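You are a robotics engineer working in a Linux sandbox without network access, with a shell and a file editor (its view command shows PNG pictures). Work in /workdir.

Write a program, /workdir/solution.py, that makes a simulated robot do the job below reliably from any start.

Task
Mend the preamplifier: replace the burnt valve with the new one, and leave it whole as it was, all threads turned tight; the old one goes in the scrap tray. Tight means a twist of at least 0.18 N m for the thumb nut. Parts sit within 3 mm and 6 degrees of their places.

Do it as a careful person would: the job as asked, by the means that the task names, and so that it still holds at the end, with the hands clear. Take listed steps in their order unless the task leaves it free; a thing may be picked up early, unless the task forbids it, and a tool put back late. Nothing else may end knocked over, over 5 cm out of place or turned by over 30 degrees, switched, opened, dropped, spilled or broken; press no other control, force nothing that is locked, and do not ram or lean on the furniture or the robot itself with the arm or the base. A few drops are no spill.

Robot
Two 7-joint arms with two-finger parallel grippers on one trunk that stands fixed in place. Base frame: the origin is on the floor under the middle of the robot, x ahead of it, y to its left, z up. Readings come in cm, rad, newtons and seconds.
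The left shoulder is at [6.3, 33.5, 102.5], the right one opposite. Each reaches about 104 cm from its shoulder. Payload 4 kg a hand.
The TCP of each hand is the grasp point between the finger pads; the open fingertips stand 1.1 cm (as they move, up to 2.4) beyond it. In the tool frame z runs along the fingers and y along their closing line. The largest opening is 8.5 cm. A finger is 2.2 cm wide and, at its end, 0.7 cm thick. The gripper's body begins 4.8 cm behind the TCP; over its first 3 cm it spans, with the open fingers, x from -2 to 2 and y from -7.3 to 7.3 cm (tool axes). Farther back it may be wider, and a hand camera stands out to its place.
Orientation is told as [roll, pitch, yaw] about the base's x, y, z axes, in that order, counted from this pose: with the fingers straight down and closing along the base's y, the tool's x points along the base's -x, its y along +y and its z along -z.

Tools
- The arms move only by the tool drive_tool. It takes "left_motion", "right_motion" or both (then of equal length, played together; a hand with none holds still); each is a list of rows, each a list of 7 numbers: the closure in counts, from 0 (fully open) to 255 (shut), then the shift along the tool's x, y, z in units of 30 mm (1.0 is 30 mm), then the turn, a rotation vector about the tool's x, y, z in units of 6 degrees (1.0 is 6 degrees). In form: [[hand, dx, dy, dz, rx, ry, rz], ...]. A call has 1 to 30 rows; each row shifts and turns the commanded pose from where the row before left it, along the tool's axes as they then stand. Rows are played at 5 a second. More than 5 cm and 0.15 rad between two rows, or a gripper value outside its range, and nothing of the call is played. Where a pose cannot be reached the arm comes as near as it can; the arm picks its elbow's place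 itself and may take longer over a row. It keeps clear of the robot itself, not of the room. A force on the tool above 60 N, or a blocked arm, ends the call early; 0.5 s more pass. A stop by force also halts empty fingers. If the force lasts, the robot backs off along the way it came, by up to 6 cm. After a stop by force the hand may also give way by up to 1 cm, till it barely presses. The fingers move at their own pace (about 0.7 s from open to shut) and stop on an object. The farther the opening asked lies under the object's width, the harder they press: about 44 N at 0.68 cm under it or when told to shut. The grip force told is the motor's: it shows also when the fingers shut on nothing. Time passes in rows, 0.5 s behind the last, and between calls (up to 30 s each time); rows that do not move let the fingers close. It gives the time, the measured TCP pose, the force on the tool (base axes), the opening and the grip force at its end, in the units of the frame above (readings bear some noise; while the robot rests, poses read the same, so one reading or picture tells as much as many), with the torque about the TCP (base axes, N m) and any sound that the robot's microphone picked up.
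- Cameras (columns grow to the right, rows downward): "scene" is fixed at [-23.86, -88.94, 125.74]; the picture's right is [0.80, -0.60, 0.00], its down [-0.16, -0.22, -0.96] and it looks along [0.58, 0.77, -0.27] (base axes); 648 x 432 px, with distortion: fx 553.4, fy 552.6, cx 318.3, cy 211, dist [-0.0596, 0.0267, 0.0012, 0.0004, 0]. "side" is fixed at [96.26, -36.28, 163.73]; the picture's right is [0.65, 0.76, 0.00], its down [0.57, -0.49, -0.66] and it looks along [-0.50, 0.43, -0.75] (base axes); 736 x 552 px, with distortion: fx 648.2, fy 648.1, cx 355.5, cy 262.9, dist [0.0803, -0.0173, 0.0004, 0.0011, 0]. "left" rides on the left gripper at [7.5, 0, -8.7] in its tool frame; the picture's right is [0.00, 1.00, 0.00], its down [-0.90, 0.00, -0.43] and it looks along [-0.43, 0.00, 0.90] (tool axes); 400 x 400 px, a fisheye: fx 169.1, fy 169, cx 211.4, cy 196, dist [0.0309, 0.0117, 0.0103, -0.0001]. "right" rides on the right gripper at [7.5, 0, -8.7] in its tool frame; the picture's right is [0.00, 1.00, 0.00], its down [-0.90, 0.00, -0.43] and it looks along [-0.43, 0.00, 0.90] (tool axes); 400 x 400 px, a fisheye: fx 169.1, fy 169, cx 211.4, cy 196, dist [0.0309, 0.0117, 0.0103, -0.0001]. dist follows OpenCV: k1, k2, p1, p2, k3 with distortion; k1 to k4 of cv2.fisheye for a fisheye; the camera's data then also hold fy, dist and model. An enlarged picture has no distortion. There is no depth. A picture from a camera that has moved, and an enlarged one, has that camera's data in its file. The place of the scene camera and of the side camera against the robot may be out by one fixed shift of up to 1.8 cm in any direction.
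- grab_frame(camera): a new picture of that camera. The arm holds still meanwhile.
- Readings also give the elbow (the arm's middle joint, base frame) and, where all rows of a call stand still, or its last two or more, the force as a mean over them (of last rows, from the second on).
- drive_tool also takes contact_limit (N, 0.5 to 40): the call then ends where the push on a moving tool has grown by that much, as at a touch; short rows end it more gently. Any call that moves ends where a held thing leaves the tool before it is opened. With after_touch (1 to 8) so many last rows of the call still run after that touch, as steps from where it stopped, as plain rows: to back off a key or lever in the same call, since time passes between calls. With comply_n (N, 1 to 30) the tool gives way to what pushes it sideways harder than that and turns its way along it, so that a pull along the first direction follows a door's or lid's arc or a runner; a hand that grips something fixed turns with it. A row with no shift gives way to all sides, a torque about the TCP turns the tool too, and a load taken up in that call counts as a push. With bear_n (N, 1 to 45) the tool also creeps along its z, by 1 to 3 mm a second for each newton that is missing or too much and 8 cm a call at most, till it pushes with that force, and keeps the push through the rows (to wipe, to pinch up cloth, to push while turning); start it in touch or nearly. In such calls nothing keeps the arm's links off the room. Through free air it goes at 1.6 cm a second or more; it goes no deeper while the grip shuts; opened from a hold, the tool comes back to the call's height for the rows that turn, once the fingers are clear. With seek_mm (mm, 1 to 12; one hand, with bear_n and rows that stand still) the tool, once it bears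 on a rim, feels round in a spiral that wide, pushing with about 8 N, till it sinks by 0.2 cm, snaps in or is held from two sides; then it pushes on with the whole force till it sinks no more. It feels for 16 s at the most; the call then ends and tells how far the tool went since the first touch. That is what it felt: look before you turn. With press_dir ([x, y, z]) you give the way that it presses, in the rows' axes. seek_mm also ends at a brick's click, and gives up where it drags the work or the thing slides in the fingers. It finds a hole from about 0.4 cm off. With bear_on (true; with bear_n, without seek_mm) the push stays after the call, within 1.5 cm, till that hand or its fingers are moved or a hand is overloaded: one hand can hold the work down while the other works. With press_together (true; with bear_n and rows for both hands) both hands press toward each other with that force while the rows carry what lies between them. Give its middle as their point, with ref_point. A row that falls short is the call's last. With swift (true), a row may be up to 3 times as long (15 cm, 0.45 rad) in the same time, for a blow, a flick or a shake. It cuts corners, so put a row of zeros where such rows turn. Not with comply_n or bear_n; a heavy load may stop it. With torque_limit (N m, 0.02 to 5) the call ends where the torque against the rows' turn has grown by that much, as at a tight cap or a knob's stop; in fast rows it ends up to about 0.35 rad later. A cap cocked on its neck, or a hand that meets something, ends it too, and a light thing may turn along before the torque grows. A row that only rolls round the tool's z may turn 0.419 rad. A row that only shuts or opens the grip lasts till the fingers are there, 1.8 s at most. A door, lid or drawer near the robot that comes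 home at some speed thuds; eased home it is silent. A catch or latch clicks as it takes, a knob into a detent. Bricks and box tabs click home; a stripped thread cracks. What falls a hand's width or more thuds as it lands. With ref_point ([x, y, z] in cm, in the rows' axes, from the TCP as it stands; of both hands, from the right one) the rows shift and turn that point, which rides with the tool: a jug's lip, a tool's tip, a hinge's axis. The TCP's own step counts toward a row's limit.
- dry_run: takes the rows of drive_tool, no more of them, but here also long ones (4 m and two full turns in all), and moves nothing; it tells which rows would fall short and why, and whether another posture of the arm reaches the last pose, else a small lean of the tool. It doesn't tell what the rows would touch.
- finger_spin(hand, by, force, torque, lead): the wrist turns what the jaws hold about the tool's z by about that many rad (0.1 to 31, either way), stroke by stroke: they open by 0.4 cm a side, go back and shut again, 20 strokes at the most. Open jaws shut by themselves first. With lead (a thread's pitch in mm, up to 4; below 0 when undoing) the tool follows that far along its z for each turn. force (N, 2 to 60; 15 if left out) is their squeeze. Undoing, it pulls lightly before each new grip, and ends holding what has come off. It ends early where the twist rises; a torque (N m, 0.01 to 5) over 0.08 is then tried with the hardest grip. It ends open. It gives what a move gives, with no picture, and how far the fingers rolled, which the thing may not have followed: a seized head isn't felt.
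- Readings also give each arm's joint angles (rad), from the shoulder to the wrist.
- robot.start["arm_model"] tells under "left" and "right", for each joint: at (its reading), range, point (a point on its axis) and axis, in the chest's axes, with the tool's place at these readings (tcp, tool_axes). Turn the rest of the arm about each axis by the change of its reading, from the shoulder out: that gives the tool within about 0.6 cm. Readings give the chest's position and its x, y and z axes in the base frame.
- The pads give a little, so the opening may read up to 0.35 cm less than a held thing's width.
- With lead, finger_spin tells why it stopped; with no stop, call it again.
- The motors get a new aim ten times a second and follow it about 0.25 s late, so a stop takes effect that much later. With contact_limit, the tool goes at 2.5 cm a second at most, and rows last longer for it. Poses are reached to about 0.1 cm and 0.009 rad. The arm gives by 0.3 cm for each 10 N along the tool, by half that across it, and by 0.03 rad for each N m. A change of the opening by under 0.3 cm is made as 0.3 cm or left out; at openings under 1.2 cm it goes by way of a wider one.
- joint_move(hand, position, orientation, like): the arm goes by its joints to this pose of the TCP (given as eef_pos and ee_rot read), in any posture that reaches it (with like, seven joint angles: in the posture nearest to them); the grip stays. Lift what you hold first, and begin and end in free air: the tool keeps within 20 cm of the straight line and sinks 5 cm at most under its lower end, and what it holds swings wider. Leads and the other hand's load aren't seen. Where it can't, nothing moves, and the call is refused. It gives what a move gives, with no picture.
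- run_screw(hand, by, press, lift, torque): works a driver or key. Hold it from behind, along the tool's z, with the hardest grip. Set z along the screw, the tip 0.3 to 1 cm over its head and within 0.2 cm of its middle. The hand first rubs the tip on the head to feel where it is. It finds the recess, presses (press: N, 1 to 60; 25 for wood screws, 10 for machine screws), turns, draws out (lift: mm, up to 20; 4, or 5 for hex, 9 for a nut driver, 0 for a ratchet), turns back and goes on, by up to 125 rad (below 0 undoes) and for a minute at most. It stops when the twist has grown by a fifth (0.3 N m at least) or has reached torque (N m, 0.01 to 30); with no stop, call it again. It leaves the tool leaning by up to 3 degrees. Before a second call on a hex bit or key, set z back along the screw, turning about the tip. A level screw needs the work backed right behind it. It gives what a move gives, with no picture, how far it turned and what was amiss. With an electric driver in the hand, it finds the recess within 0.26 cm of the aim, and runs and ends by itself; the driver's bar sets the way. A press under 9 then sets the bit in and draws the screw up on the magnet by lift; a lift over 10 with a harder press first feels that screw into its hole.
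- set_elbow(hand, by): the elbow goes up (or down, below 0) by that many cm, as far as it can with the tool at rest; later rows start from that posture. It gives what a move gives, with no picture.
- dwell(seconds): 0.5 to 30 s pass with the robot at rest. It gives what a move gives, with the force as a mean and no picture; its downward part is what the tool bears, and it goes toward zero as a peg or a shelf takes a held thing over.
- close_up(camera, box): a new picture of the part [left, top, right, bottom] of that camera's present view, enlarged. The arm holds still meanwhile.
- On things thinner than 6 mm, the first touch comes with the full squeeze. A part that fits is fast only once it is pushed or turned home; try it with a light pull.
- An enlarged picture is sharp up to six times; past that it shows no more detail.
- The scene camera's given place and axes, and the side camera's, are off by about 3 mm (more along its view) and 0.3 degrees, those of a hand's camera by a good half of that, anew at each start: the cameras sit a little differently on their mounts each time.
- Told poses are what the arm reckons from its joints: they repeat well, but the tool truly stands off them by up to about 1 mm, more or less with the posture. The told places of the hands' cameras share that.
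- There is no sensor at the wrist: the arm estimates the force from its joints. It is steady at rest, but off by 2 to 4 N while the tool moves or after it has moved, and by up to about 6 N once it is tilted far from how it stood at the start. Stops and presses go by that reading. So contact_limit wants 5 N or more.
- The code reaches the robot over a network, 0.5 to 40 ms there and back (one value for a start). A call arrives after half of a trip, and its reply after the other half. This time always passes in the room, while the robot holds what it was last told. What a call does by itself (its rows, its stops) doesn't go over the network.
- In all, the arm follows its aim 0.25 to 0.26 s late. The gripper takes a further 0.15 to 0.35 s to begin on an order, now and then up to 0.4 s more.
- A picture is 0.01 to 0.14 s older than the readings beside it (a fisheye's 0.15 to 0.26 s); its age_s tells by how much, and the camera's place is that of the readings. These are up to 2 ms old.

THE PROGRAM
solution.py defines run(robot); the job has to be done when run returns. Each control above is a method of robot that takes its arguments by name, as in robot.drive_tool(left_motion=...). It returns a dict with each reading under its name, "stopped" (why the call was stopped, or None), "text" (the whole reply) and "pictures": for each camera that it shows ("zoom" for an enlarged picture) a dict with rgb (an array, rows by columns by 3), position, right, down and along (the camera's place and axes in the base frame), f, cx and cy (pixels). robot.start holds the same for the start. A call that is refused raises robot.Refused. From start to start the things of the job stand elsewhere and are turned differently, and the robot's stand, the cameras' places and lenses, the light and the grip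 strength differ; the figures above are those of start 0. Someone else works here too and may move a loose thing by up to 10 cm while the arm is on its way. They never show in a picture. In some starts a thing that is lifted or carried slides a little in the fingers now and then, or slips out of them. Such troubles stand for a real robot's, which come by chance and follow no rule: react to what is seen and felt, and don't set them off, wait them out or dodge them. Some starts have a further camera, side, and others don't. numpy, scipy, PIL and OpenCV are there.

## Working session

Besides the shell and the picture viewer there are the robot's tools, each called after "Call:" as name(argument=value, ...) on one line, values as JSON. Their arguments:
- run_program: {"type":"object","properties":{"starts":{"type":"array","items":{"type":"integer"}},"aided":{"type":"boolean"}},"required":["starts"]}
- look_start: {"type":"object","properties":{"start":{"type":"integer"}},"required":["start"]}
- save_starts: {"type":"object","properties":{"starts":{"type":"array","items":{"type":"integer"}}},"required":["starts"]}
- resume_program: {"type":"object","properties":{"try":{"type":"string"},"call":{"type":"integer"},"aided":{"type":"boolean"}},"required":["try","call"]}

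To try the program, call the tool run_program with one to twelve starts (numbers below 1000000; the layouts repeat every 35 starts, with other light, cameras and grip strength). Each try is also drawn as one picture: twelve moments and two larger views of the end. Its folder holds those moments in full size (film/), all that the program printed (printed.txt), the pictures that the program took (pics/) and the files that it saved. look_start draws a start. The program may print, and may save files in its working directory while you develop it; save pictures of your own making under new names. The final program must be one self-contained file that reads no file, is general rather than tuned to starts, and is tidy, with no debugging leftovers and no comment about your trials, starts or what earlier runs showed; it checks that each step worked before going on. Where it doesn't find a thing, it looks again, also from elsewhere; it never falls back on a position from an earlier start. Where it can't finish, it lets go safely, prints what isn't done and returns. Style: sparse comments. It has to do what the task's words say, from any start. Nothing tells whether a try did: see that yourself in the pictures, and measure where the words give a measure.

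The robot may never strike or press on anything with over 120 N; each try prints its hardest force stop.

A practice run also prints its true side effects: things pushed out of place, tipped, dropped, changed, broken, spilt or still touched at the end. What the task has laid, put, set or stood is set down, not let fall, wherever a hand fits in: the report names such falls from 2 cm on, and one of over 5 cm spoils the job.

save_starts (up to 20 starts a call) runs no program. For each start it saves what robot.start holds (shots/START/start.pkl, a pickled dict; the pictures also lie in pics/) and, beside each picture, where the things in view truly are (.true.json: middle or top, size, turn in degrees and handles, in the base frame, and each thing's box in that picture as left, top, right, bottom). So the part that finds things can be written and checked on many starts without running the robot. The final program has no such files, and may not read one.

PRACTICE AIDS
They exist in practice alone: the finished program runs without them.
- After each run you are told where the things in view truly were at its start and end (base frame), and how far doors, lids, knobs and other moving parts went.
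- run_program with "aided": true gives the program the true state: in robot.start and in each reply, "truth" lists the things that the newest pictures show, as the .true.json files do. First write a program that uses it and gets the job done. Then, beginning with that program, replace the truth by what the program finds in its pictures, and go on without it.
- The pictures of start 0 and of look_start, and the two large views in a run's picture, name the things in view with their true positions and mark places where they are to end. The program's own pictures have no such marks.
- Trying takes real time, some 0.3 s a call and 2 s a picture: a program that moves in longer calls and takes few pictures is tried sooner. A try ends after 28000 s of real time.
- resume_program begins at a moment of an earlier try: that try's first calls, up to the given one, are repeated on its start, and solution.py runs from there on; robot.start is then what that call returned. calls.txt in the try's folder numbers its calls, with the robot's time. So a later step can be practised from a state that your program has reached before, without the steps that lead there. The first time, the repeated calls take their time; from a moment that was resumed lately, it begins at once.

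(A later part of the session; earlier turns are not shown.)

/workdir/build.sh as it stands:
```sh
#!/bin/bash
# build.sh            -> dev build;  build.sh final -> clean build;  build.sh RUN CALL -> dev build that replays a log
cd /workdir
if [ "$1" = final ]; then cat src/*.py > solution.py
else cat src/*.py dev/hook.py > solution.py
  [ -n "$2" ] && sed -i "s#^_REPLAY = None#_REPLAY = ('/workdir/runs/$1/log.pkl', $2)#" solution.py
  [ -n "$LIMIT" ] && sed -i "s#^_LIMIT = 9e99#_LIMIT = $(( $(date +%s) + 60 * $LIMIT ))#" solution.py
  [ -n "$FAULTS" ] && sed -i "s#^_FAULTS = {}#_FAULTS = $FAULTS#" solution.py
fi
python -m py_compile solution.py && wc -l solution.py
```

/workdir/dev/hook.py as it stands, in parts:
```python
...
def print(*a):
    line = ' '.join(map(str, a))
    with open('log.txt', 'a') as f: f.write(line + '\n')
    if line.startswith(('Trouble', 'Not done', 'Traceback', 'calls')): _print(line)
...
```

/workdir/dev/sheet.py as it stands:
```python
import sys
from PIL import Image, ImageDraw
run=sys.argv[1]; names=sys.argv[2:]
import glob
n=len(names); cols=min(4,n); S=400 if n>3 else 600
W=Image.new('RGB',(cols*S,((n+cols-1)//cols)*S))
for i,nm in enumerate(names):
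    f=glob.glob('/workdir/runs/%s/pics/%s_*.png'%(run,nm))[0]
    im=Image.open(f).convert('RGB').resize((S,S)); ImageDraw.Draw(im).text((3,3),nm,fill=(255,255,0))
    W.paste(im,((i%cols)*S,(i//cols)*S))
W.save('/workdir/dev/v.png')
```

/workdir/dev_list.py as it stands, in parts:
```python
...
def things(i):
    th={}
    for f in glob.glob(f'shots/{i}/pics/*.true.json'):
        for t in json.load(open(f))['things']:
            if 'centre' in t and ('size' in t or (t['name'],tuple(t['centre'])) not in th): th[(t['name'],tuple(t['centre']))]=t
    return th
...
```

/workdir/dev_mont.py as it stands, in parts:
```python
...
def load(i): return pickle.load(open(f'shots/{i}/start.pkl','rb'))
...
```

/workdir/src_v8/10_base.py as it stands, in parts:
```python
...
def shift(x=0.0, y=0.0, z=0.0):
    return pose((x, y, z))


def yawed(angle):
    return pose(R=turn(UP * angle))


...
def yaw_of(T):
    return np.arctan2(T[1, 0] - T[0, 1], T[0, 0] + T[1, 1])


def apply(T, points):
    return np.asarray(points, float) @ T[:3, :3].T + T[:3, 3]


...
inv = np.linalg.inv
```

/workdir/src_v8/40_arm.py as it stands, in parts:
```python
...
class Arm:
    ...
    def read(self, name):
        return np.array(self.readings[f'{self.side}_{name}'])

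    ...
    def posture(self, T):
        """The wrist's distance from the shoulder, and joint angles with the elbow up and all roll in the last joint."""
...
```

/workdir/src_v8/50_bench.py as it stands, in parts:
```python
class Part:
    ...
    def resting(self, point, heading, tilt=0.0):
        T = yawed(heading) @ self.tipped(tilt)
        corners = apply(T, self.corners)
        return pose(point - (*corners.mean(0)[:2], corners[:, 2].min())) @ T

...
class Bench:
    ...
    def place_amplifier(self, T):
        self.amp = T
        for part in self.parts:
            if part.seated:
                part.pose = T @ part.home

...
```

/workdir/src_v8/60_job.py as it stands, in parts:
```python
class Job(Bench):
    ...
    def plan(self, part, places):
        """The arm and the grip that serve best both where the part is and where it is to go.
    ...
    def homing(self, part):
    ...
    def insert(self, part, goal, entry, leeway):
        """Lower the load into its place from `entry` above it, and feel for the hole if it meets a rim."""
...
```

```bash
cd /workdir && d=runs/049_start823; sed -n 440,560p $d/calls.txt | awk '{printf "%s %s %s | ", $1,$2,$4} NR%6==0{print ""}'; ls $d/pics | grep png | tr '\n' ' '; echo; cat $d/pics/$(ls $d/pics | grep json | tail -1)
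```

```text
440 922.1 drive_tool | 441 922.8 drive_tool | 442 925.0 drive_tool | 443 925.7 drive_tool | 444 926.8 dwell | 445 926.8 grab_frame | 
446 928.1 drive_tool | 447 928.8 drive_tool | 448 929.8 dwell | 449 929.8 grab_frame | 450 931.3 drive_tool | 451 932.0 drive_tool | 
452 933.0 dwell | 453 933.0 grab_frame | 454 944.8 drive_tool | 455 945.7 drive_tool | 456 946.7 dwell | 457 946.7 close_up | 
458 946.8 close_up | 459 948.1 drive_tool | 460 951.5 drive_tool | 461 952.2 drive_tool | 462 952.9 drive_tool | 463 953.9 dwell | 
464 953.9 close_up | 465 954.7 drive_tool | 466 955.7 drive_tool | 467 962.0 drive_tool | 468 962.8 drive_tool | 469 963.8 dwell | 
470 963.8 close_up | 471 964.6 drive_tool | 472 965.9 drive_tool | 473 966.6 drive_tool | 474 968.3 drive_tool | 475 969.0 drive_tool | 
476 970.7 drive_tool | 477 972.2 dwell | 478 973.5 drive_tool | 479 975.1 drive_tool | 480 980.9 drive_tool | 481 981.6 drive_tool | 
482 982.5 drive_tool | 483 983.6 dwell | 484 983.6 close_up | 485 984.4 drive_tool | 486 987.3 drive_tool | 487 988.0 drive_tool | 
488 988.9 drive_tool | 489 989.6 drive_tool | 490 990.6 dwell | 491 990.6 grab_frame | 492 991.9 drive_tool | 493 992.6 drive_tool | 
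494 993.6 dwell | 495 993.6 grab_frame | 496 995.3 drive_tool | 497 996.1 drive_tool | 498 997.1 dwell | 499 997.1 grab_frame | 
500 1008.7 drive_tool | 501 1009.4 drive_tool | 502 1010.4 dwell | 503 1010.4 close_up | 504 1010.5 close_up | 505 1016.0 drive_tool | 
506 1016.7 drive_tool | 507 1017.9 drive_tool | 508 1018.9 dwell | 509 1018.9 close_up | 510 1020.0 drive_tool | 511 1026.5 drive_tool | 
512 1027.2 drive_tool | 513 1028.2 dwell | 514 1028.2 close_up | 515 1029.0 drive_tool | 516 1030.3 drive_tool | 517 1031.0 drive_tool | 
518 1032.3 drive_tool | 519 1033.0 drive_tool | 520 1033.7 drive_tool | 521 1034.4 drive_tool | 522 1036.0 drive_tool | 523 1037.5 dwell | 
524 1038.8 drive_tool | 525 1040.3 drive_tool | 526 1043.3 drive_tool | 527 1048.5 drive_tool | 528 1049.2 drive_tool | 529 1050.4 drive_tool | 
530 1051.4 dwell | 531 1051.4 close_up | 532 1052.2 drive_tool | 533 1054.1 drive_tool | 534 1054.8 drive_tool | 535 1056.9 drive_tool | 
536 1057.6 drive_tool | 537 1058.7 dwell | 538 1058.7 grab_frame | 539 1060.2 drive_tool | 540 1060.9 drive_tool | 541 1061.9 dwell | 
542 1061.9 grab_frame | 543 1063.4 drive_tool | 544 1064.2 drive_tool | 545 1065.2 dwell | 546 1065.2 grab_frame | 547 1076.2 drive_tool | 
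548 1076.9 drive_tool | 549 1077.9 dwell | 550 1077.9 close_up | 551 1078.0 close_up | 552 1083.2 dwell | 553 1084.1 drive_tool | 
554 1084.8 drive_tool | 555 1085.5 drive_tool | 556 1087.6 drive_tool | 557 1088.3 drive_tool | 558 1090.4 drive_tool | 559 1091.2 drive_tool | 
560 1092.2 dwell | 000_left.png 000_right.png 000_scene.png 000_side.png 001_left.png 002_right.png 003_scene.png 012_zoom.png 017_zoom.png 018_zoom.png 022_zoom.png 024_zoom.png 028_zoom.png 029_zoom.png 034_zoom.png 035_zoom.png 040_zoom.png 041_zoom.png 050_zoom.png 051_zoom.png 056_zoom.png 057_zoom.png 061_zoom.png 063_zoom.png 067_zoom.png 068_zoom.png 073_zoom.png 074_zoom.png 084_zoom.png 090_zoom.png 107_zoom.png 111_zoom.png 126_zoom.png 131_zoom.png 146_zoom.png 151_zoom.png 158_zoom.png 164_zoom.png 169_zoom.png 182_zoom.png 186_zoom.png 198_zoom.png 203_zoom.png 218_zoom.png 222_zoom.png 232_zoom.png 238_zoom.png 243_zoom.png 256_zoom.png 269_left.png 273_left.png 277_left.png 278_zoom.png 284_zoom.png 289_zoom.png 301_zoom.png 305_zoom.png 315_zoom.png 320_zoom.png 325_zoom.png 339_zoom.png 344_zoom.png 353_zoom.png 358_zoom.png 359_zoom.png 364_zoom.png 370_zoom.png 384_zoom.png 388_zoom.png 392_zoom.png 398_zoom.png 407_zoom.png 408_zoom.png 413_zoom.png 419_zoom.png 432_zoom.png 437_zoom.png 438_zoom.png 443_zoom.png 455_zoom.png 460_zoom.png 467_zoom.png 472_zoom.png 479_left.png 483_left.png 487_left.png 491_zoom.png 492_zoom.png 499_zoom.png 505_zoom.png 519_zoom.png 526_left.png 530_left.png 534_left.png 539_zoom.png 540_zoom.png 545_zoom.png 550_zoom.png 567_zoom.png 574_left.png 579_left.png 583_left.png 587_zoom.png 588_zoom.png 598_left.png 601_left.png 605_left.png 609_zoom.png 610_zoom.png 618_left.png 622_left.png 626_left.png 630_zoom.png 631_zoom.png 640_left.png 644_left.png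 648_left.png 652_zoom.png 653_zoom.png 662_left.png 666_left.png 670_left.png 674_zoom.png 675_zoom.png 682_left.png 686_left.png 690_left.png 694_zoom.png 695_zoom.png 705_left.png 709_left.png 713_left.png 717_zoom.png 718_zoom.png 726_left.png 730_left.png 734_left.png 738_zoom.png 739_zoom.png 
{"position": [80.91, 38.63, 104.05], "right": [0.0694, -0.9976, -0.0], "down": [-0.9005, -0.0627, 0.4303], "along": [-0.4293, -0.0299, -0.9027], "f": 355.5, "cx": 202.7, "cy": 412.4, "age_s": 0.156}
```

```bash
cd /workdir && cat src/30_shapes.py src/35_fit.py src/20_view.py src/45_board.py
```

```text
# An outline is an array of edge points, each with the edge's direction, as seen from `eye` in the thing's frame.
def ring(radius, z=0.0, x=0.0, y=0.0, facing=None):
    angles = np.linspace(0, 2 * np.pi, int(14 + 22 * radius), endpoint=False)
    out = np.column_stack([np.cos(angles), np.sin(angles), 0 * angles])
    edges = np.stack([(x, y, z) + radius * out, np.cross(UP, out)], 1)
    return edges if facing is None else edges[((facing - edges[:, 0]) * out).sum(1) > 0]


def line(a, b, spacing=0.5):
    a, b = np.array(a, float), np.array(b, float)
    length = np.linalg.norm(b - a)
    points = np.linspace(a, b, int(length / spacing) + 3)[1:-1]
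    return np.stack([points, np.broadcast_to((b - a) / length, points.shape)], 1)


def rectangle(width, depth, z=0.0, y=0.0, spacing=0.5, corner=0.0):
    w, d, c = width / 2, depth / 2, corner
    return np.vstack([line((c - w, y + s * d, z), (w - c, y + s * d, z), spacing) for s in (-1, 1)]
                     + [line((s * w, y + c - d, z), (s * w, y + d - c, z), spacing / 2) for s in (-1, 1)])


def flanks(eye, radius, low, high):
    """The two sides of an upright cylinder."""
    distance = np.hypot(*eye[:2])
    if distance < 1.5 * radius:
        return np.zeros((0, 2, 3))
    angles = np.arctan2(eye[1], eye[0]) + np.array([-1, 1]) * np.arccos(radius / distance)
    feet = radius * np.column_stack([np.cos(angles), np.sin(angles)])
    return np.vstack([line((*foot, low), (*foot, high), 0.2) for foot in feet])


def dome(eye, radius, z):
    """The skyline of the upper half of a ball."""
    sight = eye - z * UP
    distance = np.linalg.norm(sight)
    R = Rotation.align_vectors([sight], [UP])[0].as_matrix()
    edges = ring(radius * np.sqrt(1 - (radius / distance) ** 2), radius ** 2 / distance) @ R.T
    edges[:, 0] += z * UP
    return edges[edges[:, 0, 2] > z]


def cylinder(eye, radius, low, high):
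    rims = [ring(radius, z, facing=None if whole else eye) for z, whole in ((high, eye[2] > high), (low, eye[2] < low))]
    return np.vstack([*rims, flanks(eye, radius, low, high)])


def nut_outline(eye):
    if eye[2] > np.hypot(*eye[:2]):
        return np.vstack([ring(1.285, -0.03), ring(0.35, -0.04), ring(1.3, -1.1, facing=eye)[::2]])
    collar = behind(lambda eye: cylinder(eye, 0.68, -1.6, -1.1), [((-1.2, -1.2, -1.1), (1.2, 1.2, 0))])(eye)
    holes = [ring(0.35, z) for z, in_sight in ((0, eye[2] > 3), (-1.6, eye[2] < -4)) if in_sight]
    return np.vstack([cylinder(eye, 1.285, -1.08, -0.03), collar, *holes])


def cage_outline(eye):
    return np.vstack([rectangle(21, 5.6), ring(0.4, x=-STUD_X), ring(0.4, x=STUD_X)])


def bar_outline(eye):
    middle, half = -0.4 * UP, np.array([9.5, 1.7, 0.4])
    sight, edges = eye - middle, []
    for (a, b, c), (s, t) in itertools.product(((0, 1, 2), (1, 2, 0), (2, 0, 1)), itertools.product((-1, 1), repeat=2)):
        if (s * sight[a] > half[a]) != (t * sight[b] > half[b]):
            ends = np.zeros((2, 3))
            ends[:, a], ends[:, b], ends[:, c] = s, t, (-1, 1)
            edges.append(line(*middle + half * ends, 0.5 if c == 0 else 0.25))
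    if abs(sight[2]) > 0.3 * abs(sight[1]):
        edges += [ring(1.08, 0.4 * np.sign(sight[2]) - 0.4, x)[::2] for x in SOCKET_X]
    return np.vstack(edges)


def valve_outline(eye):
    return np.vstack([dome(eye, 1.41, -1.2), flanks(eye, 1.39, -5.1, -1.2)[::2],
                      ring(1.55, -5.12, facing=eye), ring(1.55, -6.47, facing=eye), flanks(eye, 1.55, -6.47, -5.12)])


def burnt_outline(eye):
    return np.vstack([valve_outline(eye), ring(1.4, -1.96, facing=eye)])


def socket_outline(eye):
    return np.vstack([ring(radius) for radius in (1.68, 1.04, 0.68, 0.46)])


def stud_outline(eye):
    return np.vstack([ring(0.2), ring(0.3, -0.1, facing=-eye), flanks(eye, 0.3, -1.3, -0.1)])


def tray_outline(eye):
    return np.vstack([rectangle(11.5, 8.5, corner=0.7), rectangle(10.9, 7.9, corner=0.7)])


def chassis_outline(eye):
    cans = [ring(1.18, 9.0, x, 6.9)[::2] for x in (3.0, 7.5)]
    return np.vstack([rectangle(23.9, 14.9, DECK_TOP, 2.47, 0.8, 0.3), *cans])


def moved(outline, T):
    """The outline of a thing that stands at T."""
    def placed(eye):
        edges = outline(apply(inv(T), eye)) @ T[:3, :3].T
        edges[:, 0] += T[:3, 3]
        return edges
    return placed


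def joined(*outlines):
    return lambda eye: np.vstack([outline(eye) for outline in outlines])


def behind(outline, boxes):
    """What is left of an outline behind boxes, each given by its lowest and highest corner."""
    def visible(eye):
        edges = outline(eye)
        for corners in boxes:
            crossings = (np.array(corners)[:, None] - eye) / (edges[:, 0] - eye + 1e-9)
            enter, leave = crossings.min(0).max(1), crossings.max(0).min(1)
            edges = edges[enter > np.minimum(leave, 0.97)]
        return edges
    return visible


def nudged(T, x):
    return T @ pose(x[:3], turn(x[3:]))


def trace(view, outline, T):
    """Pixels of an outline, its normals there, and how they move along these as the pose changes."""
    points, tangents = outline(apply(inv(T), view.eye)).transpose(1, 0, 2)
    steps = [tangents, *np.eye(3), *(np.cross(axis, points) for axis in np.eye(3))]
    pixels = view.project(apply(T, points))
    motion = (view.project(apply(T, np.array([points + 1e-3 * step for step in steps]))) - pixels) / 1e-3
    normals = motion[0, :, ::-1] * (1, -1) / (np.linalg.norm(motion[0], axis=1, keepdims=True) + 1e-9)
    return pixels, normals, (motion[1:] * normals).sum(2).T


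def nearest_edges(view, outline, T, reach):
    """For each outline point: whether it is in sight, the best edge's offset and strength, and the point's motion."""
    pixels, normals, motion = trace(view, outline, T)
    offsets = np.linspace(-reach, reach, 25)
    along = np.repeat(normals[:, None, ::-1] * (1, -1), len(offsets), 1)
    strength = view.edge_strength(pixels[:, None] + offsets[:, None] * normals[:, None], along, 1 + reach // 8)
    before, here, after = strength[:, :-2], strength[:, 1:-1], strength[:, 2:]
    merit = np.log1p(here / 0.03) * (here > before) * (here >= after) * np.exp(-(offsets[1:-1] / reach) ** 2)
    at = np.arange(len(pixels)), merit.argmax(1)
    between = (after - before)[at] / (2 * (2 * here - before - after)[at] + 1e-9)
    miss = offsets[at[1] + 1] + np.clip(between, -1, 1) * reach / 12
    return view.sample(view.mask(), pixels[None])[0] > 0.9, miss, here[at] * (merit[at] > 0), motion


def refine(views, outline, T, slack, reach, x):
    """Pull an outline onto the pictures' edges; `slack` is how well T is known, in its own axes.

    Gives the pose and the share of the outline that lies on edges."""
    prior = np.diag(1 / np.maximum(slack, 1e-6) ** 2)
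    for reach in (reach, 0.7 * reach, 4.0, 3.0, 3.0, 3.0):
        seen, *edges = map(np.concatenate, zip(*(nearest_edges(view, outline, nudged(T, x), reach) for view in views)))
        if seen.mean() < 0.25:
            return T, 0.0
        miss, strength, motion = (values[seen] for values in edges)
        firm, step = np.clip(strength / 0.05 - 0.2, 0, 1), np.zeros(6)
        variance = 1 + 0.03 ** 2 * (motion[:, :2] ** 2).sum(1).mean()
        for _ in range(4):
            weight = firm * 20 / seen.sum() / variance / (1 + ((miss - motion @ step) / (0.3 * reach)) ** 2)
            step = np.linalg.solve(motion.T * weight @ motion + prior, motion.T * weight @ miss - prior @ x)
        x = x + step
    return nudged(T, x), np.sum(firm / (1 + ((miss - motion @ step) / 2) ** 4)) / max(seen.sum(), 0.6 * len(seen))


def search(view, outline, T, span, count):
    """The best matches on a grid of poses within `span` of T, and the grid's step in pixels."""
    extent = np.multiply(span, np.sqrt((trace(view, outline, T)[2] ** 2).mean(0)))
    step = 3.0
    while np.prod(2 * np.round(extent / step) + 1) > 40000:
        step *= 1.15
    sizes = 2 * np.round(extent / step).astype(int) + 1
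    ticks = [np.linspace(-s, s, n) if n > 1 else [0.0] for s, n in zip(span, sizes)]
    shifts, turns = (np.array(list(itertools.product(*part))) for part in (ticks[:3], ticks[3:]))
    scores = np.zeros((len(shifts), len(turns)))
    for k, vector in enumerate(turns):
        edges = moved(outline, pose(R=turn(vector)))(apply(inv(T), view.eye))
        points, tangents = edges[np.linspace(0, len(edges) - 1, 70).astype(int)].transpose(1, 0, 2)
        for part in np.array_split(np.arange(len(shifts)), len(shifts) // 5000 + 1):
            pixels, ahead = (view.project(apply(T, p + shifts[part, None])) for p in (points, points + 0.01 * tangents))
            strength = view.edge_strength(pixels, ahead - pixels, round(0.5 * step, 1))
            scores[part, k] = np.log1p(np.minimum(strength, 0.4) / 0.03).mean(1)
    peaks = scores * (scores == maximum_filter(scores.reshape(sizes), 3).reshape(scores.shape))
    best = zip(*np.unravel_index(np.argsort(-peaks, axis=None)[:count], peaks.shape))
    return [np.r_[shifts[i], turns[k]] for i, k in best if peaks[i, k] > 0], step


def matches(view, outline, T, span, slack=None, count=4):
    """Fitted poses within `span` of T with their shares, the best first."""
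    slack = np.array(span if slack is None else slack, float)
    starts, step = search(view, outline, T, span, count)
    fits = [refine([view], outline, T, slack, max(5.0, 1.5 * step), x) for x in [np.zeros(6), *starts]]

    def merit(fit):
        change = inv(T) @ fit[0]
        surprise = np.sum((np.r_[change[:3, 3], turn_of(change[:3, :3])] / np.maximum(slack, 1e-3)) ** 2)
        return fit[1] - min(0.02 * surprise, 0.15)

    return sorted(fits, key=merit, reverse=True)


def strongest(fits, count):
    return sorted(fits, key=lambda fit: -fit[1])[:count]


def orange_lines(views, points, length, count=6):
    """Poses of lines, along x, that run through an array of points and lie on orange stripes in the pictures."""
    maps = [streaks(view.rgb) * view.mask() for view in views]

    def votes(places):
        return sum(view.sample(image, view.project(places)) for view, image in zip(views, maps))

    def line_votes(lines):
        heading, slope = lines[:, 3:].T
        ways = np.column_stack([np.cos(heading) * np.cos(slope), np.sin(heading) * np.cos(slope), -np.sin(slope)])
        return votes(lines[:, None, :3] + np.linspace(-length / 2, length / 2, 19)[:, None] * ways[:, None]).sum(1)

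    random, odds = np.random.default_rng(0), votes(points).ravel().astype(float) ** 6 + 1e-12
    middles = random.choice(points.reshape(-1, 3), 30000, p=odds / odds.sum())
    lines = np.column_stack([middles, random.uniform(0, np.pi, len(middles)), random.normal(0, 0.4, len(middles))])
    lines = lines[np.argsort(-line_votes(lines))]
    for _ in range(count):
        best = lines[0]
        for spread in (1, 0.5, 0.25):
            near = best + spread * random.normal(0, (0.7, 0.7, 0.7, 0.06, 0.06), (1000, 5))
            best = near[line_votes(near).argmax()]
        T = pose(best[:3]) @ yawed(best[3]) @ pitched(best[4])
        yield T
        lines = lines[1:][(abs(apply(inv(T), lines[1:, :3])) > (5, 2.5, 4)).any(1)]
        if not len(lines):
            return

class View:
    """A picture with its camera; `error` is the camera's shift and turn on its mount."""

    def __init__(self, picture, error=np.zeros(6), cover=()):
        self.picture, self.rgb, self.cover = picture, picture['rgb'], list(cover)
        axes = np.array([picture[k] for k in CAMERA_AXES], float)
        self.eye = picture['position'] + error[:3] @ axes
        self.axes = turn(error[3:]) @ axes
        self.tensors, self.clear = {}, None

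    def project(self, points):
        pic = self.picture
        d = (points - self.eye) @ self.axes.T
        side = np.hypot(d[..., 0], d[..., 1]) + 1e-9
        if pic.get('model') == 'fisheye':
            angle = np.arctan2(side, d[..., 2])
            radius = angle * np.polyval([*pic['dist'][::-1], 1], np.minimum(angle, 1.4) ** 2)
        else:
            radius = side / np.maximum(d[..., 2], 1e-3)
            if 'dist' in pic:
                radius = radius * np.polyval([*pic['dist'][1::-1], 1], np.minimum(radius, 1.5) ** 2)
        return d[..., :2] * (radius / side)[..., None] * (pic['f'], pic.get('fy', pic['f'])) + (pic['cx'], pic['cy'])

    @staticmethod
    def sample(image, pixels):
        return cv2.remap(image, pixels.astype(np.float32), None, cv2.INTER_LINEAR)

    def mask(self):
        """1 where the picture shows the room, 0 where the hand is in the way."""
        if self.clear is None:
            self.clear = np.ones(self.rgb.shape[:2], np.float32)
            for corners in self.cover:
                hull = cv2.convexHull(np.clip(self.project(corners), -2e4, 2e4).astype(np.int32))
                cv2.fillConvexPoly(self.clear, hull, 0)
        return self.clear

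    def colours(self, points):
        """Colours at an (n, m, 3) array of points, and whether these are in sight."""
        pixels = self.project(points)
        return self.sample(self.rgb.astype(np.float32), pixels), self.sample(self.mask(), pixels) > 0.9

    def edge_strength(self, pixels, along, blur):
        """Contrast of edges that run in the given directions at the given pixels."""
        if blur not in self.tensors:
            r, g, b = np.log(cv2.GaussianBlur(self.rgb.astype(np.float32), (0, 0), blur) + 20).transpose(2, 0, 1)
            channels = np.dstack([(r + g + b) / 3, 0.8 * (r - b), 0.8 * (r - g)])
            gx, gy = (cv2.Scharr(channels, -1, *d, scale=2.5 * blur / 32) for d in ((1, 0), (0, 1)))
            tensor = np.dstack([(gx * gx).sum(2), (gx * gy).sum(2), (gy * gy).sum(2)])
            self.tensors[blur] = tensor * self.mask()[..., None]
        xx, xy, yy = self.sample(self.tensors[blur], pixels).transpose(2, 0, 1)
        tx, ty = (along / (np.linalg.norm(along, axis=-1, keepdims=True) + 1e-9)).transpose(2, 0, 1)
        lengthwise = np.maximum(xx * tx * tx + 2 * xy * tx * ty + yy * ty * ty, 0)
        return np.maximum(np.sqrt(np.maximum(xx + yy - lengthwise, 0)) - np.sqrt(lengthwise), 0)


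def blueness(rgb):
    r, g, b = np.moveaxis(rgb, -1, 0)
    return np.clip((np.minimum(g, b) - r) / (g + 15) / 0.08, 0, 1) * (b < 1.7 * g)


def redness(rgb):
    r, g, b = np.moveaxis(rgb, -1, 0)
    return np.clip(((r - np.maximum(g, b)) / (r + 15) - 0.5) / 0.12, 0, 1) * (g < 1.3 * b + 5)


def streaks(rgb):
    """How much more orange than their surroundings narrow stripes are."""
    r, g, b = np.log(cv2.GaussianBlur(rgb.astype(np.float32), (0, 0), 1) + 8).transpose(2, 0, 1)
    orange = np.clip(np.minimum(r - g, g - b), 0.2, 0.7)
    stripes = cv2.morphologyEx(orange, cv2.MORPH_TOPHAT, cv2.getStructuringElement(cv2.MORPH_ELLIPSE, (41, 41)))
    return cv2.GaussianBlur(np.minimum(stripes, 0.25), (0, 0), 2.5)


def spottiness(rgb, radius):
    """How much a spot differs from its surroundings on nearly all sides, the more the yellower it is."""
    r, g, b = np.log(cv2.GaussianBlur(rgb, (0, 0), radius / 4) + 20).transpose(2, 0, 1)
    colour = np.dstack([(r + g + b) / 6, r - b, r - g])
    ways = np.round(radius * np.column_stack([np.cos(HEADINGS), np.sin(HEADINGS)])).astype(int)
    contrasts = [np.linalg.norm(colour - np.roll(colour, way, (0, 1)), axis=2) for way in ways]
    return np.sort(contrasts, axis=0)[1] * (r > b) * np.clip((g - b) / 0.45, 0.3, 1)


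def plane(frame, xs, ys, z=0.0):
    return apply(frame, np.stack([*np.meshgrid(xs, ys), np.full((len(ys), len(xs)), z)], -1))



def board_guesses(views):
    """Poses of the amplifier's frame at which the pictures show a blue mat with a gap in its middle."""
    xs, ys = np.arange(-20.0, 120), np.arange(-110.0, 110)
    grid = plane(np.eye(4), np.arange(-45.0, 46), np.arange(-45.0, 46))
    guesses = []
    for height in range(68, 88, 3):
        blue, red, seen = np.zeros((3, len(ys), len(xs)), np.float32)
        for view in views:
            rgb, visible = view.colours(plane(np.eye(4), xs, ys, height))
            visible &= rgb.max(-1) > 12
            blue, red, seen = blue + blueness(rgb) * visible, red + redness(rgb) * visible, seen + visible
        blue, red = blue / (seen + 0.3), red / (seen + 0.3)
        for yaw in np.radians(np.arange(-180, 180, 4)):
            u, v, _ = np.moveaxis(apply(inv(shift(y=BOARD_Y)) @ yawed(-yaw), grid), -1, 0)
            inside = np.minimum(33 - abs(u), 9 - abs(v))
            mat = 1.0 * ((inside > 0) & (abs(u) > 13)) - 0.8 * ((inside < -1) & (inside > -5)) - 0.5 * (
                (abs(u) < 10) & (abs(v) < 6))
            tray = 1.0 * ((inside > 0) & (u > 18))
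            score = sum(cv2.filter2D(image, -1, kernel, borderType=cv2.BORDER_CONSTANT)
                        for image, kernel in ((blue, mat), (red, tray)))
            score *= np.add.outer(ys * np.cos(yaw), -xs * np.sin(yaw)) > 0
            row, column = np.unravel_index(score.argmax(), score.shape)
            guesses.append((score.max(), shift(xs[column], ys[row], height) @ yawed(yaw)))
    return [T for _, T in sorted(guesses, key=lambda guess: -guess[0])[:3]]
```

```bash
cd /workdir && LIMIT=40 ./build.sh && python dev/sheet.py 049_start823 491 492 499 505 519 539 545 550 567 587 588 610; for n in 499 505 519 545 550 567; do cat runs/049_start823/pics/${n}_zoom.json; echo; done
```

```text
1689 solution.py
{"position": [76.22, 37.51, 104.44], "right": [-0.9856, 0.0095, -0.1688], "down": [-0.06, 0.9139, 0.4015], "along": [0.158, 0.4059, -0.9002], "f": 354.0, "cx": 125.8, "cy": 395.3, "age_s": 0.167}
{"position": [75.67, 31.24, 90.54], "right": [-0.9859, 0.0095, -0.1673], "down": [-0.0588, 0.9155, 0.3981], "along": [0.1569, 0.4023, -0.902], "f": 221.9, "cx": 173.1, "cy": 229.9, "age_s": 0.159}
{"position": [77.58, 38.4, 104.03], "right": [0.9855, -0.0148, 0.1688], "down": [-0.0897, -0.8908, 0.4454], "along": [0.1437, -0.4541, -0.8792], "f": 311.5, "cx": 294.6, "cy": 416.5, "age_s": 0.156}
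{"position": [79.18, 38.41, 104.1], "right": [0.9563, -0.0062, 0.2924], "down": [-0.1371, -0.8927, 0.4293], "along": [0.2584, -0.4507, -0.8545], "f": 294.0, "cx": 351.6, "cy": 412.0, "age_s": 0.18}
{"position": [76.3, 43.13, 89.93], "right": [0.9567, -0.007, 0.2911], "down": [-0.1372, -0.8926, 0.4293], "along": [0.2569, -0.4506, -0.855], "f": 127.2, "cx": 272.8, "cy": 272.8, "age_s": 0.157}
{"position": [79.07, 37.75, 104.4], "right": [-0.955, 0.0043, -0.2965], "down": [-0.1152, 0.916, 0.3844], "along": [0.2732, 0.4013, -0.8743], "f": 327.6, "cx": 43.9, "cy": 393.0, "age_s": 0.159}
```

View /workdir/dev/v.png

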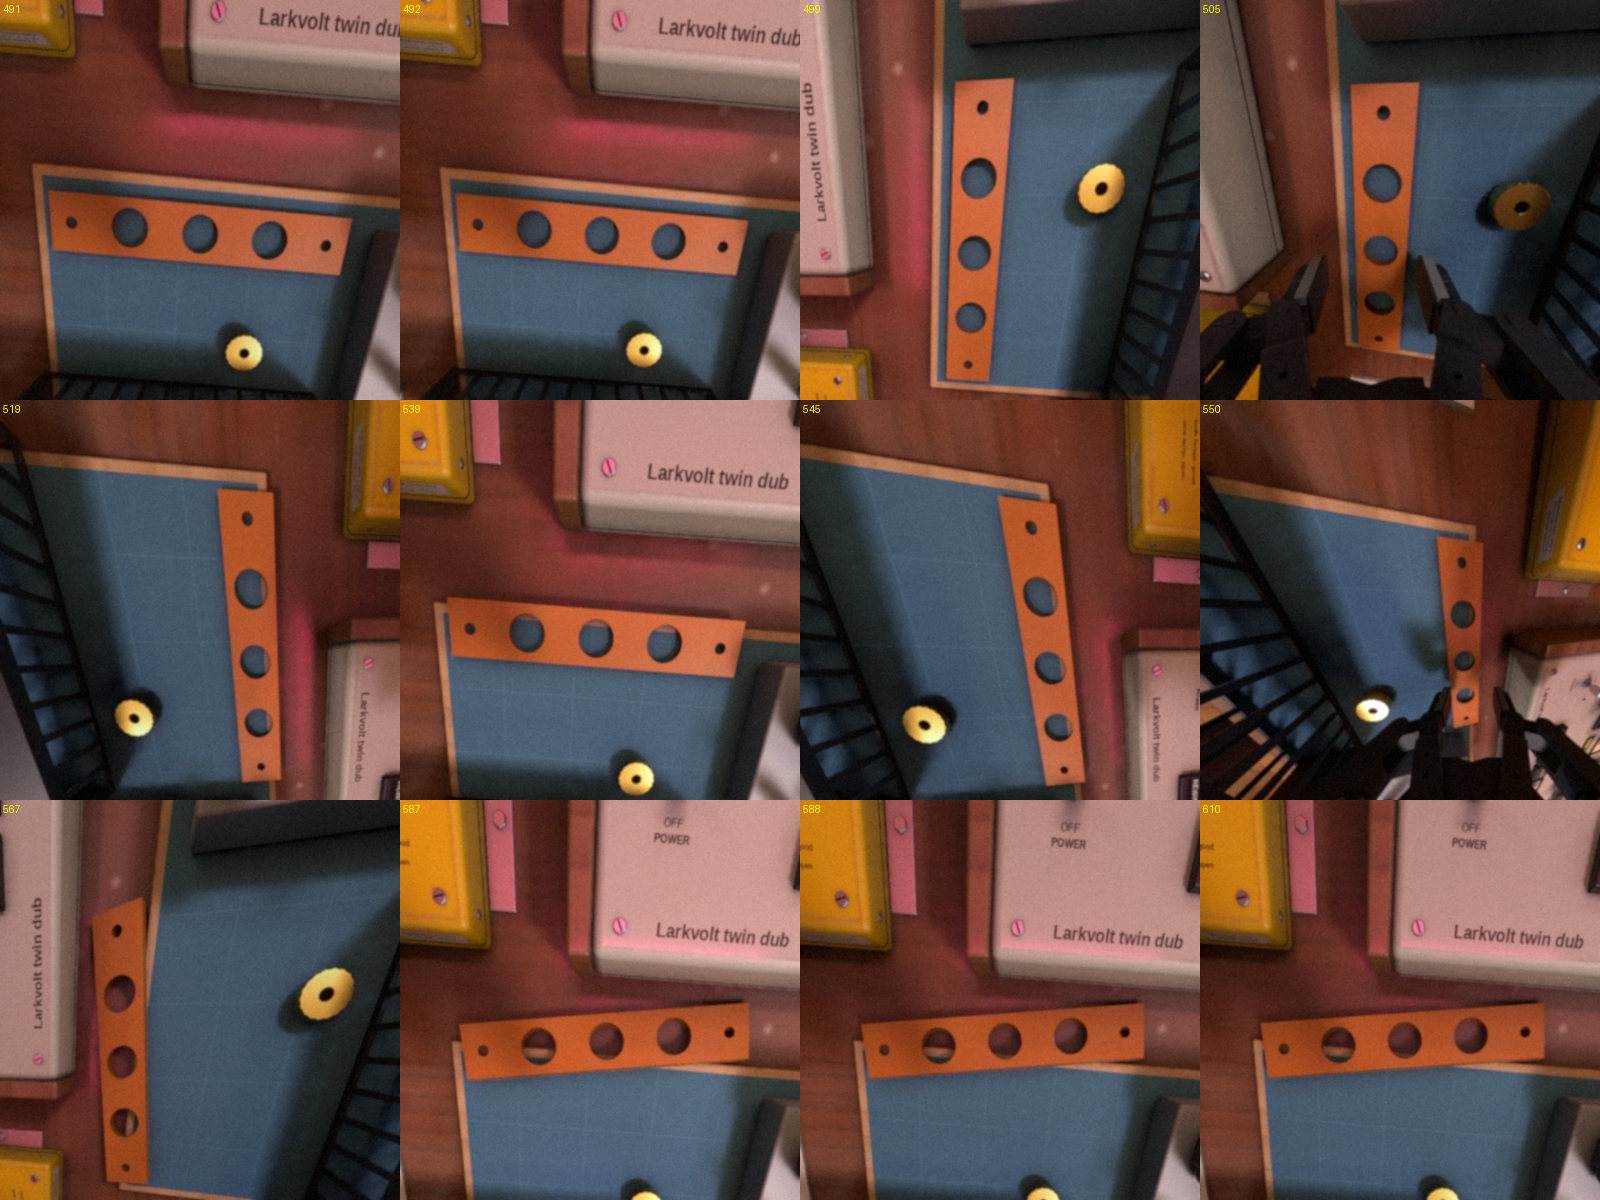

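```bash
cd /workdir && cat > dev/t37.py <<'EOF'
# bar grips on the mat's back strip, all layouts
import sys, pickle, glob, time
SRC = sys.argv[1]
for _f in sorted(glob.glob('/workdir/%s/*.py' % SRC)): exec(compile(open(_f).read(), _f, 'exec'))
sys.path.insert(0, '.'); from dev_list import things
from multiprocessing import Pool
class R: pass
def setup(i):
    r = R(); r.start = pickle.load(open(f'shots/{i}/start.pkl', 'rb')); ch = [t for k, t in things(i).items() if k[0] == 'preamplifier chassis'][0]
    j = Job(r); A = shift(*ch['centre'][:2], 76.9) @ yawed(np.radians(ch['yaw'])) @ shift(y=-1.9)
    j.place_amplifier(A); j.board = A; j.new.pose, j.tray.pose = A @ shift(17.5, 6.4, 7.9), A @ shift(27.2, -1.6, 3.0)
    for a in j.arms: a.calibrated = np.hypot(*(A[:3, 3] - a.shoulder)[:2]) < 84
    for p in (*j.nuts, j.cage, j.bar):
        p.seated = False; p.pose = p.resting(apply(A, (*p.spots[0], 0)), yaw_of(A))
    return j, A
def case(i):
    j, A = setup(i); out = []
    for y in (5.8, 8, 9.2, 10, 11):
        j.bar.pose = j.bar.resting(apply(A, (-24, y, 0)), yaw_of(A))
        try:
            arm, start, grip = j.plan(j.bar, j.homing(j.bar)); t = inv(A) @ start @ grip
            out.append('%s x%+.0f r%+.2f l%+.2f %s R%.1f' % (arm.side[0], grip[0, 3], t[1, 2], t[0, 2], 'c' if j.bar.cramped else ' ', arm.posture(start @ grip)[0]))
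        except Trouble: out.append('FAIL'.ljust(26))
    return '%2d ' % i + ' | '.join(out)
if __name__ == '__main__':
    with Pool(2) as P: print('\n'.join(P.map(case, range(35))))
EOF
time python dev/t37.py src_v8
```

```text
 0 l x+0 r+0.00 l+0.00   R55.2 | l x+0 r+0.00 l+0.00   R57.3 | l x+0 r+0.00 l+0.00 c R58.5 | l x+0 r+0.00 l+0.00 c R59.3 | l x+0 r+0.00 l+0.00 c R60.3
 1 l x+0 r+0.00 l+0.00   R61.0 | l x+0 r+0.00 l+0.00   R63.2 | l x+0 r+0.00 l+0.00 c R64.4 | l x+0 r+0.00 l+0.00 c R65.1 | l x+0 r+0.00 l+0.00 c R66.1
 2 l x+0 r+0.00 l+0.00   R61.7 | l x+0 r+0.00 l+0.00   R63.8 | l x+0 r+0.00 l+0.00 c R65.0 | l x+0 r+0.00 l+0.00 c R65.8 | l x+0 r+0.00 l+0.00 c R66.8
 3 r x+0 r+0.00 l-0.20   R67.1 | r x+0 r+0.10 l-0.10   R68.5 | r x+0 r+0.10 l-0.20 c R67.2 | r x+0 r+0.10 l-0.20 c R67.8 | r x+0 r+0.10 l-0.30 c R66.6
 4 l x+0 r+0.00 l+0.00   R56.5 | l x+0 r+0.00 l+0.00   R58.6 | l x+0 r+0.00 l+0.00 c R59.8 | l x+0 r+0.00 l+0.00 c R60.6 | l x+0 r+0.00 l+0.00 c R61.6
 5 l x+0 r+0.00 l+0.00   R64.2 | l x+0 r+0.00 l+0.00   R66.4 | l x+0 r+0.00 l+0.00 c R67.6 | l x+0 r+0.00 l+0.00 c R68.4 | l x+0 r+0.10 l+0.00 c R66.1
 6 l x+0 r+0.00 l+0.00   R66.8 | l x+0 r+0.10 l-0.00   R65.8 | l x+0 r+0.10 l-0.00 c R67.0 | l x+0 r+0.10 l-0.00 c R67.8 | l x+0 r+0.10 l-0.00 c R68.7
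 7 l x+0 r+0.00 l+0.00   R53.7 | l x+0 r+0.00 l+0.00   R55.9 | l x+0 r+0.00 l+0.00 c R57.0 | l x+0 r+0.00 l+0.00 c R57.8 | l x+0 r+0.00 l+0.00 c R58.8
 8 l x+0 r+0.00 l+0.00   R61.9 | l x+0 r+0.00 l+0.00   R64.1 | l x+0 r+0.00 l+0.00 c R65.2 | l x+0 r+0.00 l+0.00 c R66.0 | l x+0 r+0.00 l+0.00 c R67.0
 9 l x+0 r+0.00 l+0.00   R58.9 | l x+0 r+0.00 l+0.00   R61.0 | l x+0 r+0.00 l+0.00 c R62.2 | l x+0 r+0.00 l+0.00 c R63.0 | l x+0 r+0.00 l+0.00 c R64.0
10 l x+0 r+0.00 l+0.00   R45.0 | l x+0 r+0.00 l+0.00   R47.1 | l x+0 r+0.00 l+0.00 c R48.3 | l x+0 r+0.00 l+0.00 c R49.1 | l x+0 r+0.00 l+0.00 c R50.1
11 l x+0 r+0.00 l+0.00   R61.6 | l x+0 r+0.00 l+0.00   R63.8 | l x+0 r+0.00 l+0.00 c R65.0 | l x+0 r+0.00 l+0.00 c R65.8 | l x+0 r+0.00 l+0.00 c R66.8
12 l x+0 r+0.00 l+0.10   R63.2 | l x+0 r+0.00 l+0.10   R65.4 | l x+0 r+0.00 l+0.10 c R66.5 | l x+0 r+0.00 l+0.10 c R67.3 | l x+0 r+0.10 l+0.10 c R65.1
13 l x+0 r+0.00 l+0.00   R47.7 | l x+0 r+0.00 l+0.00   R49.9 | l x+0 r+0.00 l+0.00 c R51.1 | l x+0 r+0.00 l+0.00 c R51.9 | l x+0 r+0.00 l+0.00 c R52.8
14 l x+0 r+0.00 l+0.20   R65.2 | l x+0 r+0.10 l+0.20   R64.2 | l x+0 r+0.10 l+0.20 c R65.4 | l x+0 r+0.10 l+0.20 c R66.2 | l x+0 r+0.10 l+0.20 c R67.2
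15 r x+0 r+0.00 l+0.00   R60.9 | r x+0 r+0.00 l+0.00   R62.5 | r x+0 r+0.00 l+0.00 c R63.3 | r x+0 r+0.00 l+0.00 c R63.9 | r x+0 r+0.00 l+0.00 c R64.6
16 l x+0 r+0.00 l+0.00   R55.0 | l x+0 r+0.00 l+0.00   R57.1 | l x+0 r+0.00 l+0.00 c R58.3 | l x+0 r+0.00 l+0.00 c R59.1 | l x+0 r+0.00 l+0.00 c R60.0
17 l x+0 r+0.00 l+0.00   R61.6 | l x+0 r+0.00 l+0.00   R63.8 | l x+0 r+0.00 l+0.00 c R65.0 | l x+0 r+0.00 l+0.00 c R65.7 | l x+0 r+0.00 l+0.00 c R66.7
18 l x+0 r-0.00 l-0.10   R69.2 | l x+0 r+0.10 l+0.00   R68.4 | l x+0 r+0.10 l-0.10 c R69.4 | FAIL                       | FAIL                      
19 l x+0 r+0.00 l+0.00   R66.1 | l x+0 r+0.10 l-0.00   R65.1 | l x+0 r+0.10 l-0.00 c R66.2 | l x+0 r+0.10 l-0.00 c R67.0 | l x+0 r+0.10 l-0.00 c R68.0
20 l x+0 r+0.00 l+0.00   R60.1 | l x+0 r+0.00 l+0.00   R62.3 | l x+0 r+0.00 l+0.00 c R63.5 | l x+0 r+0.00 l+0.00 c R64.3 | l x+0 r+0.00 l+0.00 c R65.3
21 l x+0 r+0.00 l+0.00   R56.2 | l x+0 r+0.00 l+0.00   R58.4 | l x+0 r+0.00 l+0.00 c R59.5 | l x+0 r+0.00 l+0.00 c R60.3 | l x+0 r+0.00 l+0.00 c R61.3
22 l x+0 r-0.00 l+0.20   R66.7 | l x+0 r+0.10 l+0.20   R65.8 | l x+0 r+0.10 l+0.20 c R66.9 | l x+0 r+0.10 l+0.20 c R67.7 | l x+0 r+0.10 l+0.20 c R68.7
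23 l x+0 r+0.00 l+0.00   R55.3 | l x+0 r+0.00 l+0.00   R57.5 | l x+0 r+0.00 l+0.00 c R58.7 | l x+0 r+0.00 l+0.00 c R59.5 | l x+0 r+0.00 l+0.00 c R60.5
24 l x+0 r+0.00 l+0.00   R55.7 | l x+0 r+0.00 l+0.00   R57.9 | l x+0 r+0.00 l+0.00 c R59.1 | l x+0 r+0.00 l+0.00 c R59.9 | l x+0 r+0.00 l+0.00 c R60.9
25 l x+0 r+0.00 l+0.00   R45.1 | l x+0 r+0.00 l+0.00   R47.2 | l x+0 r+0.00 l+0.00 c R48.3 | l x+0 r+0.00 l+0.00 c R49.1 | l x+0 r+0.00 l+0.00 c R50.0
26 l x+0 r+0.00 l+0.00   R61.7 | l x+0 r+0.00 l+0.00   R63.9 | l x+0 r+0.00 l+0.00 c R65.0 | l x+0 r+0.00 l+0.00 c R65.8 | l x+0 r+0.00 l+0.00 c R66.8
27 l x+0 r+0.00 l+0.00   R47.5 | l x+0 r+0.00 l+0.00   R49.7 | l x+0 r+0.00 l+0.00 c R50.9 | l x+0 r+0.00 l+0.00 c R51.7 | l x+0 r+0.00 l+0.00 c R52.7
28 l x+0 r+0.00 l+0.00   R54.9 | l x+0 r+0.00 l+0.00   R57.1 | l x+0 r+0.00 l+0.00 c R58.3 | l x+0 r+0.00 l+0.00 c R59.1 | l x+0 r+0.00 l+0.00 c R60.1
29 l x+0 r+0.00 l+0.10   R63.7 | l x+0 r+0.00 l+0.10   R65.9 | l x+0 r+0.00 l+0.10 c R67.1 | l x+0 r+0.00 l+0.10 c R67.9 | l x+0 r+0.10 l+0.10 c R65.7
30 l x+0 r+0.00 l+0.00   R61.2 | l x+0 r+0.00 l+0.00   R63.4 | l x+0 r+0.00 l+0.00 c R64.6 | l x+0 r+0.00 l+0.00 c R65.4 | l x+0 r+0.00 l+0.00 c R66.4
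31 l x+0 r+0.00 l+0.00   R59.8 | l x+0 r+0.00 l+0.00   R62.0 | l x+0 r+0.00 l+0.00 c R63.1 | l x+0 r+0.00 l+0.00 c R63.9 | l x+0 r+0.00 l+0.00 c R64.9
32 l x+0 r+0.00 l+0.00   R40.4 | l x+0 r+0.00 l+0.00   R42.6 | l x+0 r+0.00 l+0.00 c R43.8 | l x+0 r+0.00 l+0.00 c R44.6 | l x+0 r+0.00 l+0.00 c R45.5
33 l x+0 r+0.00 l+0.00   R60.6 | l x+0 r+0.00 l+0.00   R62.7 | l x+0 r+0.00 l+0.00 c R63.9 | l x+0 r+0.00 l+0.00 c R64.6 | l x+0 r+0.00 l+0.00 c R65.6
34 l x+0 r+0.00 l+0.00   R63.9 | l x+0 r+0.00 l+0.00   R66.1 | l x+0 r+0.00 l+0.00 c R67.2 | l x+0 r+0.00 l+0.00 c R68.0 | l x+0 r+0.10 l+0.00 c R65.8
real	4m39.490s
user	8m4.246s
sys	0m3.697s
```

Call:
run_program(starts=[821,823], aided=true)

```text
start 821: the program ran to its end; ended at 1623 s after 748 calls; force stops 0; side effects: none; picture: runs/050_start821/film.png
truly, at the start (base frame, cm): preamplifier chassis middle [50.2, 57.6, 84.1], turned -47.0 degrees; valve cage middle [48.8, 56.2, 85.4], turned -47.0 degrees; valve middle [45.7, 59.5, 85.0], turned -47.0 degrees; valve middle [48.8, 56.2, 85.0], turned -47.0 degrees; valve middle [65.5, 47.9, 80.9], turned -47.0 degrees; thumb nut middle [43.2, 62.2, 90.6], turned -47.0 degrees; thumb nut middle [54.4, 50.3, 90.6], turned -47.0 degrees; burnt valve middle [51.9, 53.0, 85.0], turned -47.0 degrees; scrap tray top [66.3, 35.4, 77.3], turned -47.0 degrees; preamplifier service board middle [50.2, 57.6, 77.1], turned -47.0 degrees; cassette deck stop button middle [62.2, 71.4, 82.6], slid to -0.0 (shut 0.0, open 0.2); cassette deck dub button middle [65.0, 68.6, 82.6], slid to -0.0 (shut 0.0, open 0.2)
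truly, at the end (base frame, cm): preamplifier chassis middle [50.2, 57.5, 84.1], turned -47.0 degrees; clamp bar middle [48.7, 56.3, 89.0], turned -47.0 degrees; valve cage middle [48.8, 56.3, 85.4], turned -47.0 degrees; valve middle [45.7, 59.5, 85.0], turned -47.0 degrees; valve middle [48.8, 56.2, 85.0], turned -47.0 degrees; valve middle [51.9, 53.0, 85.0], turned -47.0 degrees; thumb nut middle [43.2, 62.2, 90.6], turned 113.0 degrees; thumb nut middle [54.4, 50.3, 90.6], turned -117.0 degrees; burnt valve middle [67.0, 35.1, 78.8], turned 112.0 degrees; scrap tray top [66.3, 35.4, 77.3], turned -47.0 degrees; scrap tray middle [66.3, 35.4, 78.4], turned -47.0 degrees; preamplifier service board middle [50.2, 57.5, 77.1], turned -47.0 degrees
truly, parts that move: cassette deck stop button slides from 0 (shut) to 2 (open) mm: -0 at the start, -0 to -0 on the way, -0 at the end; cassette deck dub button slides from 0 (shut) to 2 (open) mm: -0 at the start, -0 to -0 on the way, -0 at the end; cassette deck forward button slides from 0 (shut) to 2 (open) mm: -0 at the start, -0 to -0 on the way, -0 at the end; cassette deck play button slides from 0 (shut) to 2 (open) mm: -0 at the start, -0 to -0 on the way, -0 at the end; cassette deck input knob turns from 0 (shut) to 270 (open) degrees: 162 at the start, 162 to 162 on the way, 162 at the end; cassette deck rewind button slides from 0 (shut) to 2 (open) mm: -0 at the start, -0 to -0 on the way, -0 at the end; cable tester test button slides from 0 (shut) to 2 (open) mm: -0 at the start, -0 to -0 on the way, -0 at the end; battery drawer slides from 0 (shut) to 336 (open) mm: 0 at the start, 0 to 0 on the way, 0 at the end
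calls 749 real 1493 began 00:20:45

start 823: the program ran to its end; ended at 1591 s after 741 calls; force stops 0; side effects: none; picture: runs/050_start823/film.png
truly, at the start (base frame, cm): preamplifier chassis middle [70.2, 15.1, 84.1], turned -91.0 degrees; valve cage middle [68.3, 15.1, 85.4], turned -91.0 degrees; valve middle [68.3, 19.6, 85.0], turned -91.0 degrees; valve middle [68.3, 15.1, 85.0], turned -91.0 degrees; valve middle [74.4, -2.5, 80.9], turned -91.0 degrees; thumb nut middle [68.4, 23.3, 90.6], turned -91.0 degrees; thumb nut middle [68.1, 6.9, 90.6], turned -91.0 degrees; burnt valve middle [68.2, 10.6, 85.0], turned -91.0 degrees; scrap tray top [66.3, -12.1, 77.3], turned -91.0 degrees; scrap tray middle [66.3, -12.1, 78.4], turned -91.0 degrees
truly, at the end (base frame, cm): preamplifier chassis middle [70.2, 15.1, 84.1], turned -91.0 degrees; valve cage middle [68.2, 15.1, 85.4], turned -91.0 degrees; valve middle [68.3, 19.6, 85.0], turned -91.0 degrees; valve middle [68.3, 15.1, 85.0], turned -91.0 degrees; valve middle [68.2, 10.6, 85.0], turned -151.0 degrees; thumb nut middle [68.4, 23.3, 90.6], turned 136.0 degrees; thumb nut middle [68.1, 6.9, 90.6], turned 71.0 degrees; burnt valve middle [66.5, -12.3, 78.8], turned 41.0 degrees; scrap tray top [66.3, -12.1, 77.3], turned -91.0 degrees
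truly, parts that move: cassette deck forward button slides from 0 (shut) to 2 (open) mm: -0 at the start, -0 to -0 on the way, -0 at the end; cassette deck stop button slides from 0 (shut) to 2 (open) mm: -0 at the start, -0 to -0 on the way, -0 at the end; cassette deck play button slides from 0 (shut) to 2 (open) mm: -0 at the start, -0 to -0 on the way, -0 at the end; cassette deck dub button slides from 0 (shut) to 2 (open) mm: -0 at the start, -0 to -0 on the way, -0 at the end; cassette deck rewind button slides from 0 (shut) to 2 (open) mm: -0 at the start, -0 to -0 on the way, -0 at the end; cassette deck input knob turns from 0 (shut) to 270 (open) degrees: 162 at the start, 162 to 162 on the way, 162 at the end; disc writer write button slides from 0 (shut) to 2 (open) mm: -0 at the start, -0 to -0 on the way, -0 at the end; cassette deck power switch turns from 0 (shut) to 50 (open) degrees: 0 at the start, 0 to 0 on the way, 0 at the end
calls 742 real 1480 began 00:20:45
```

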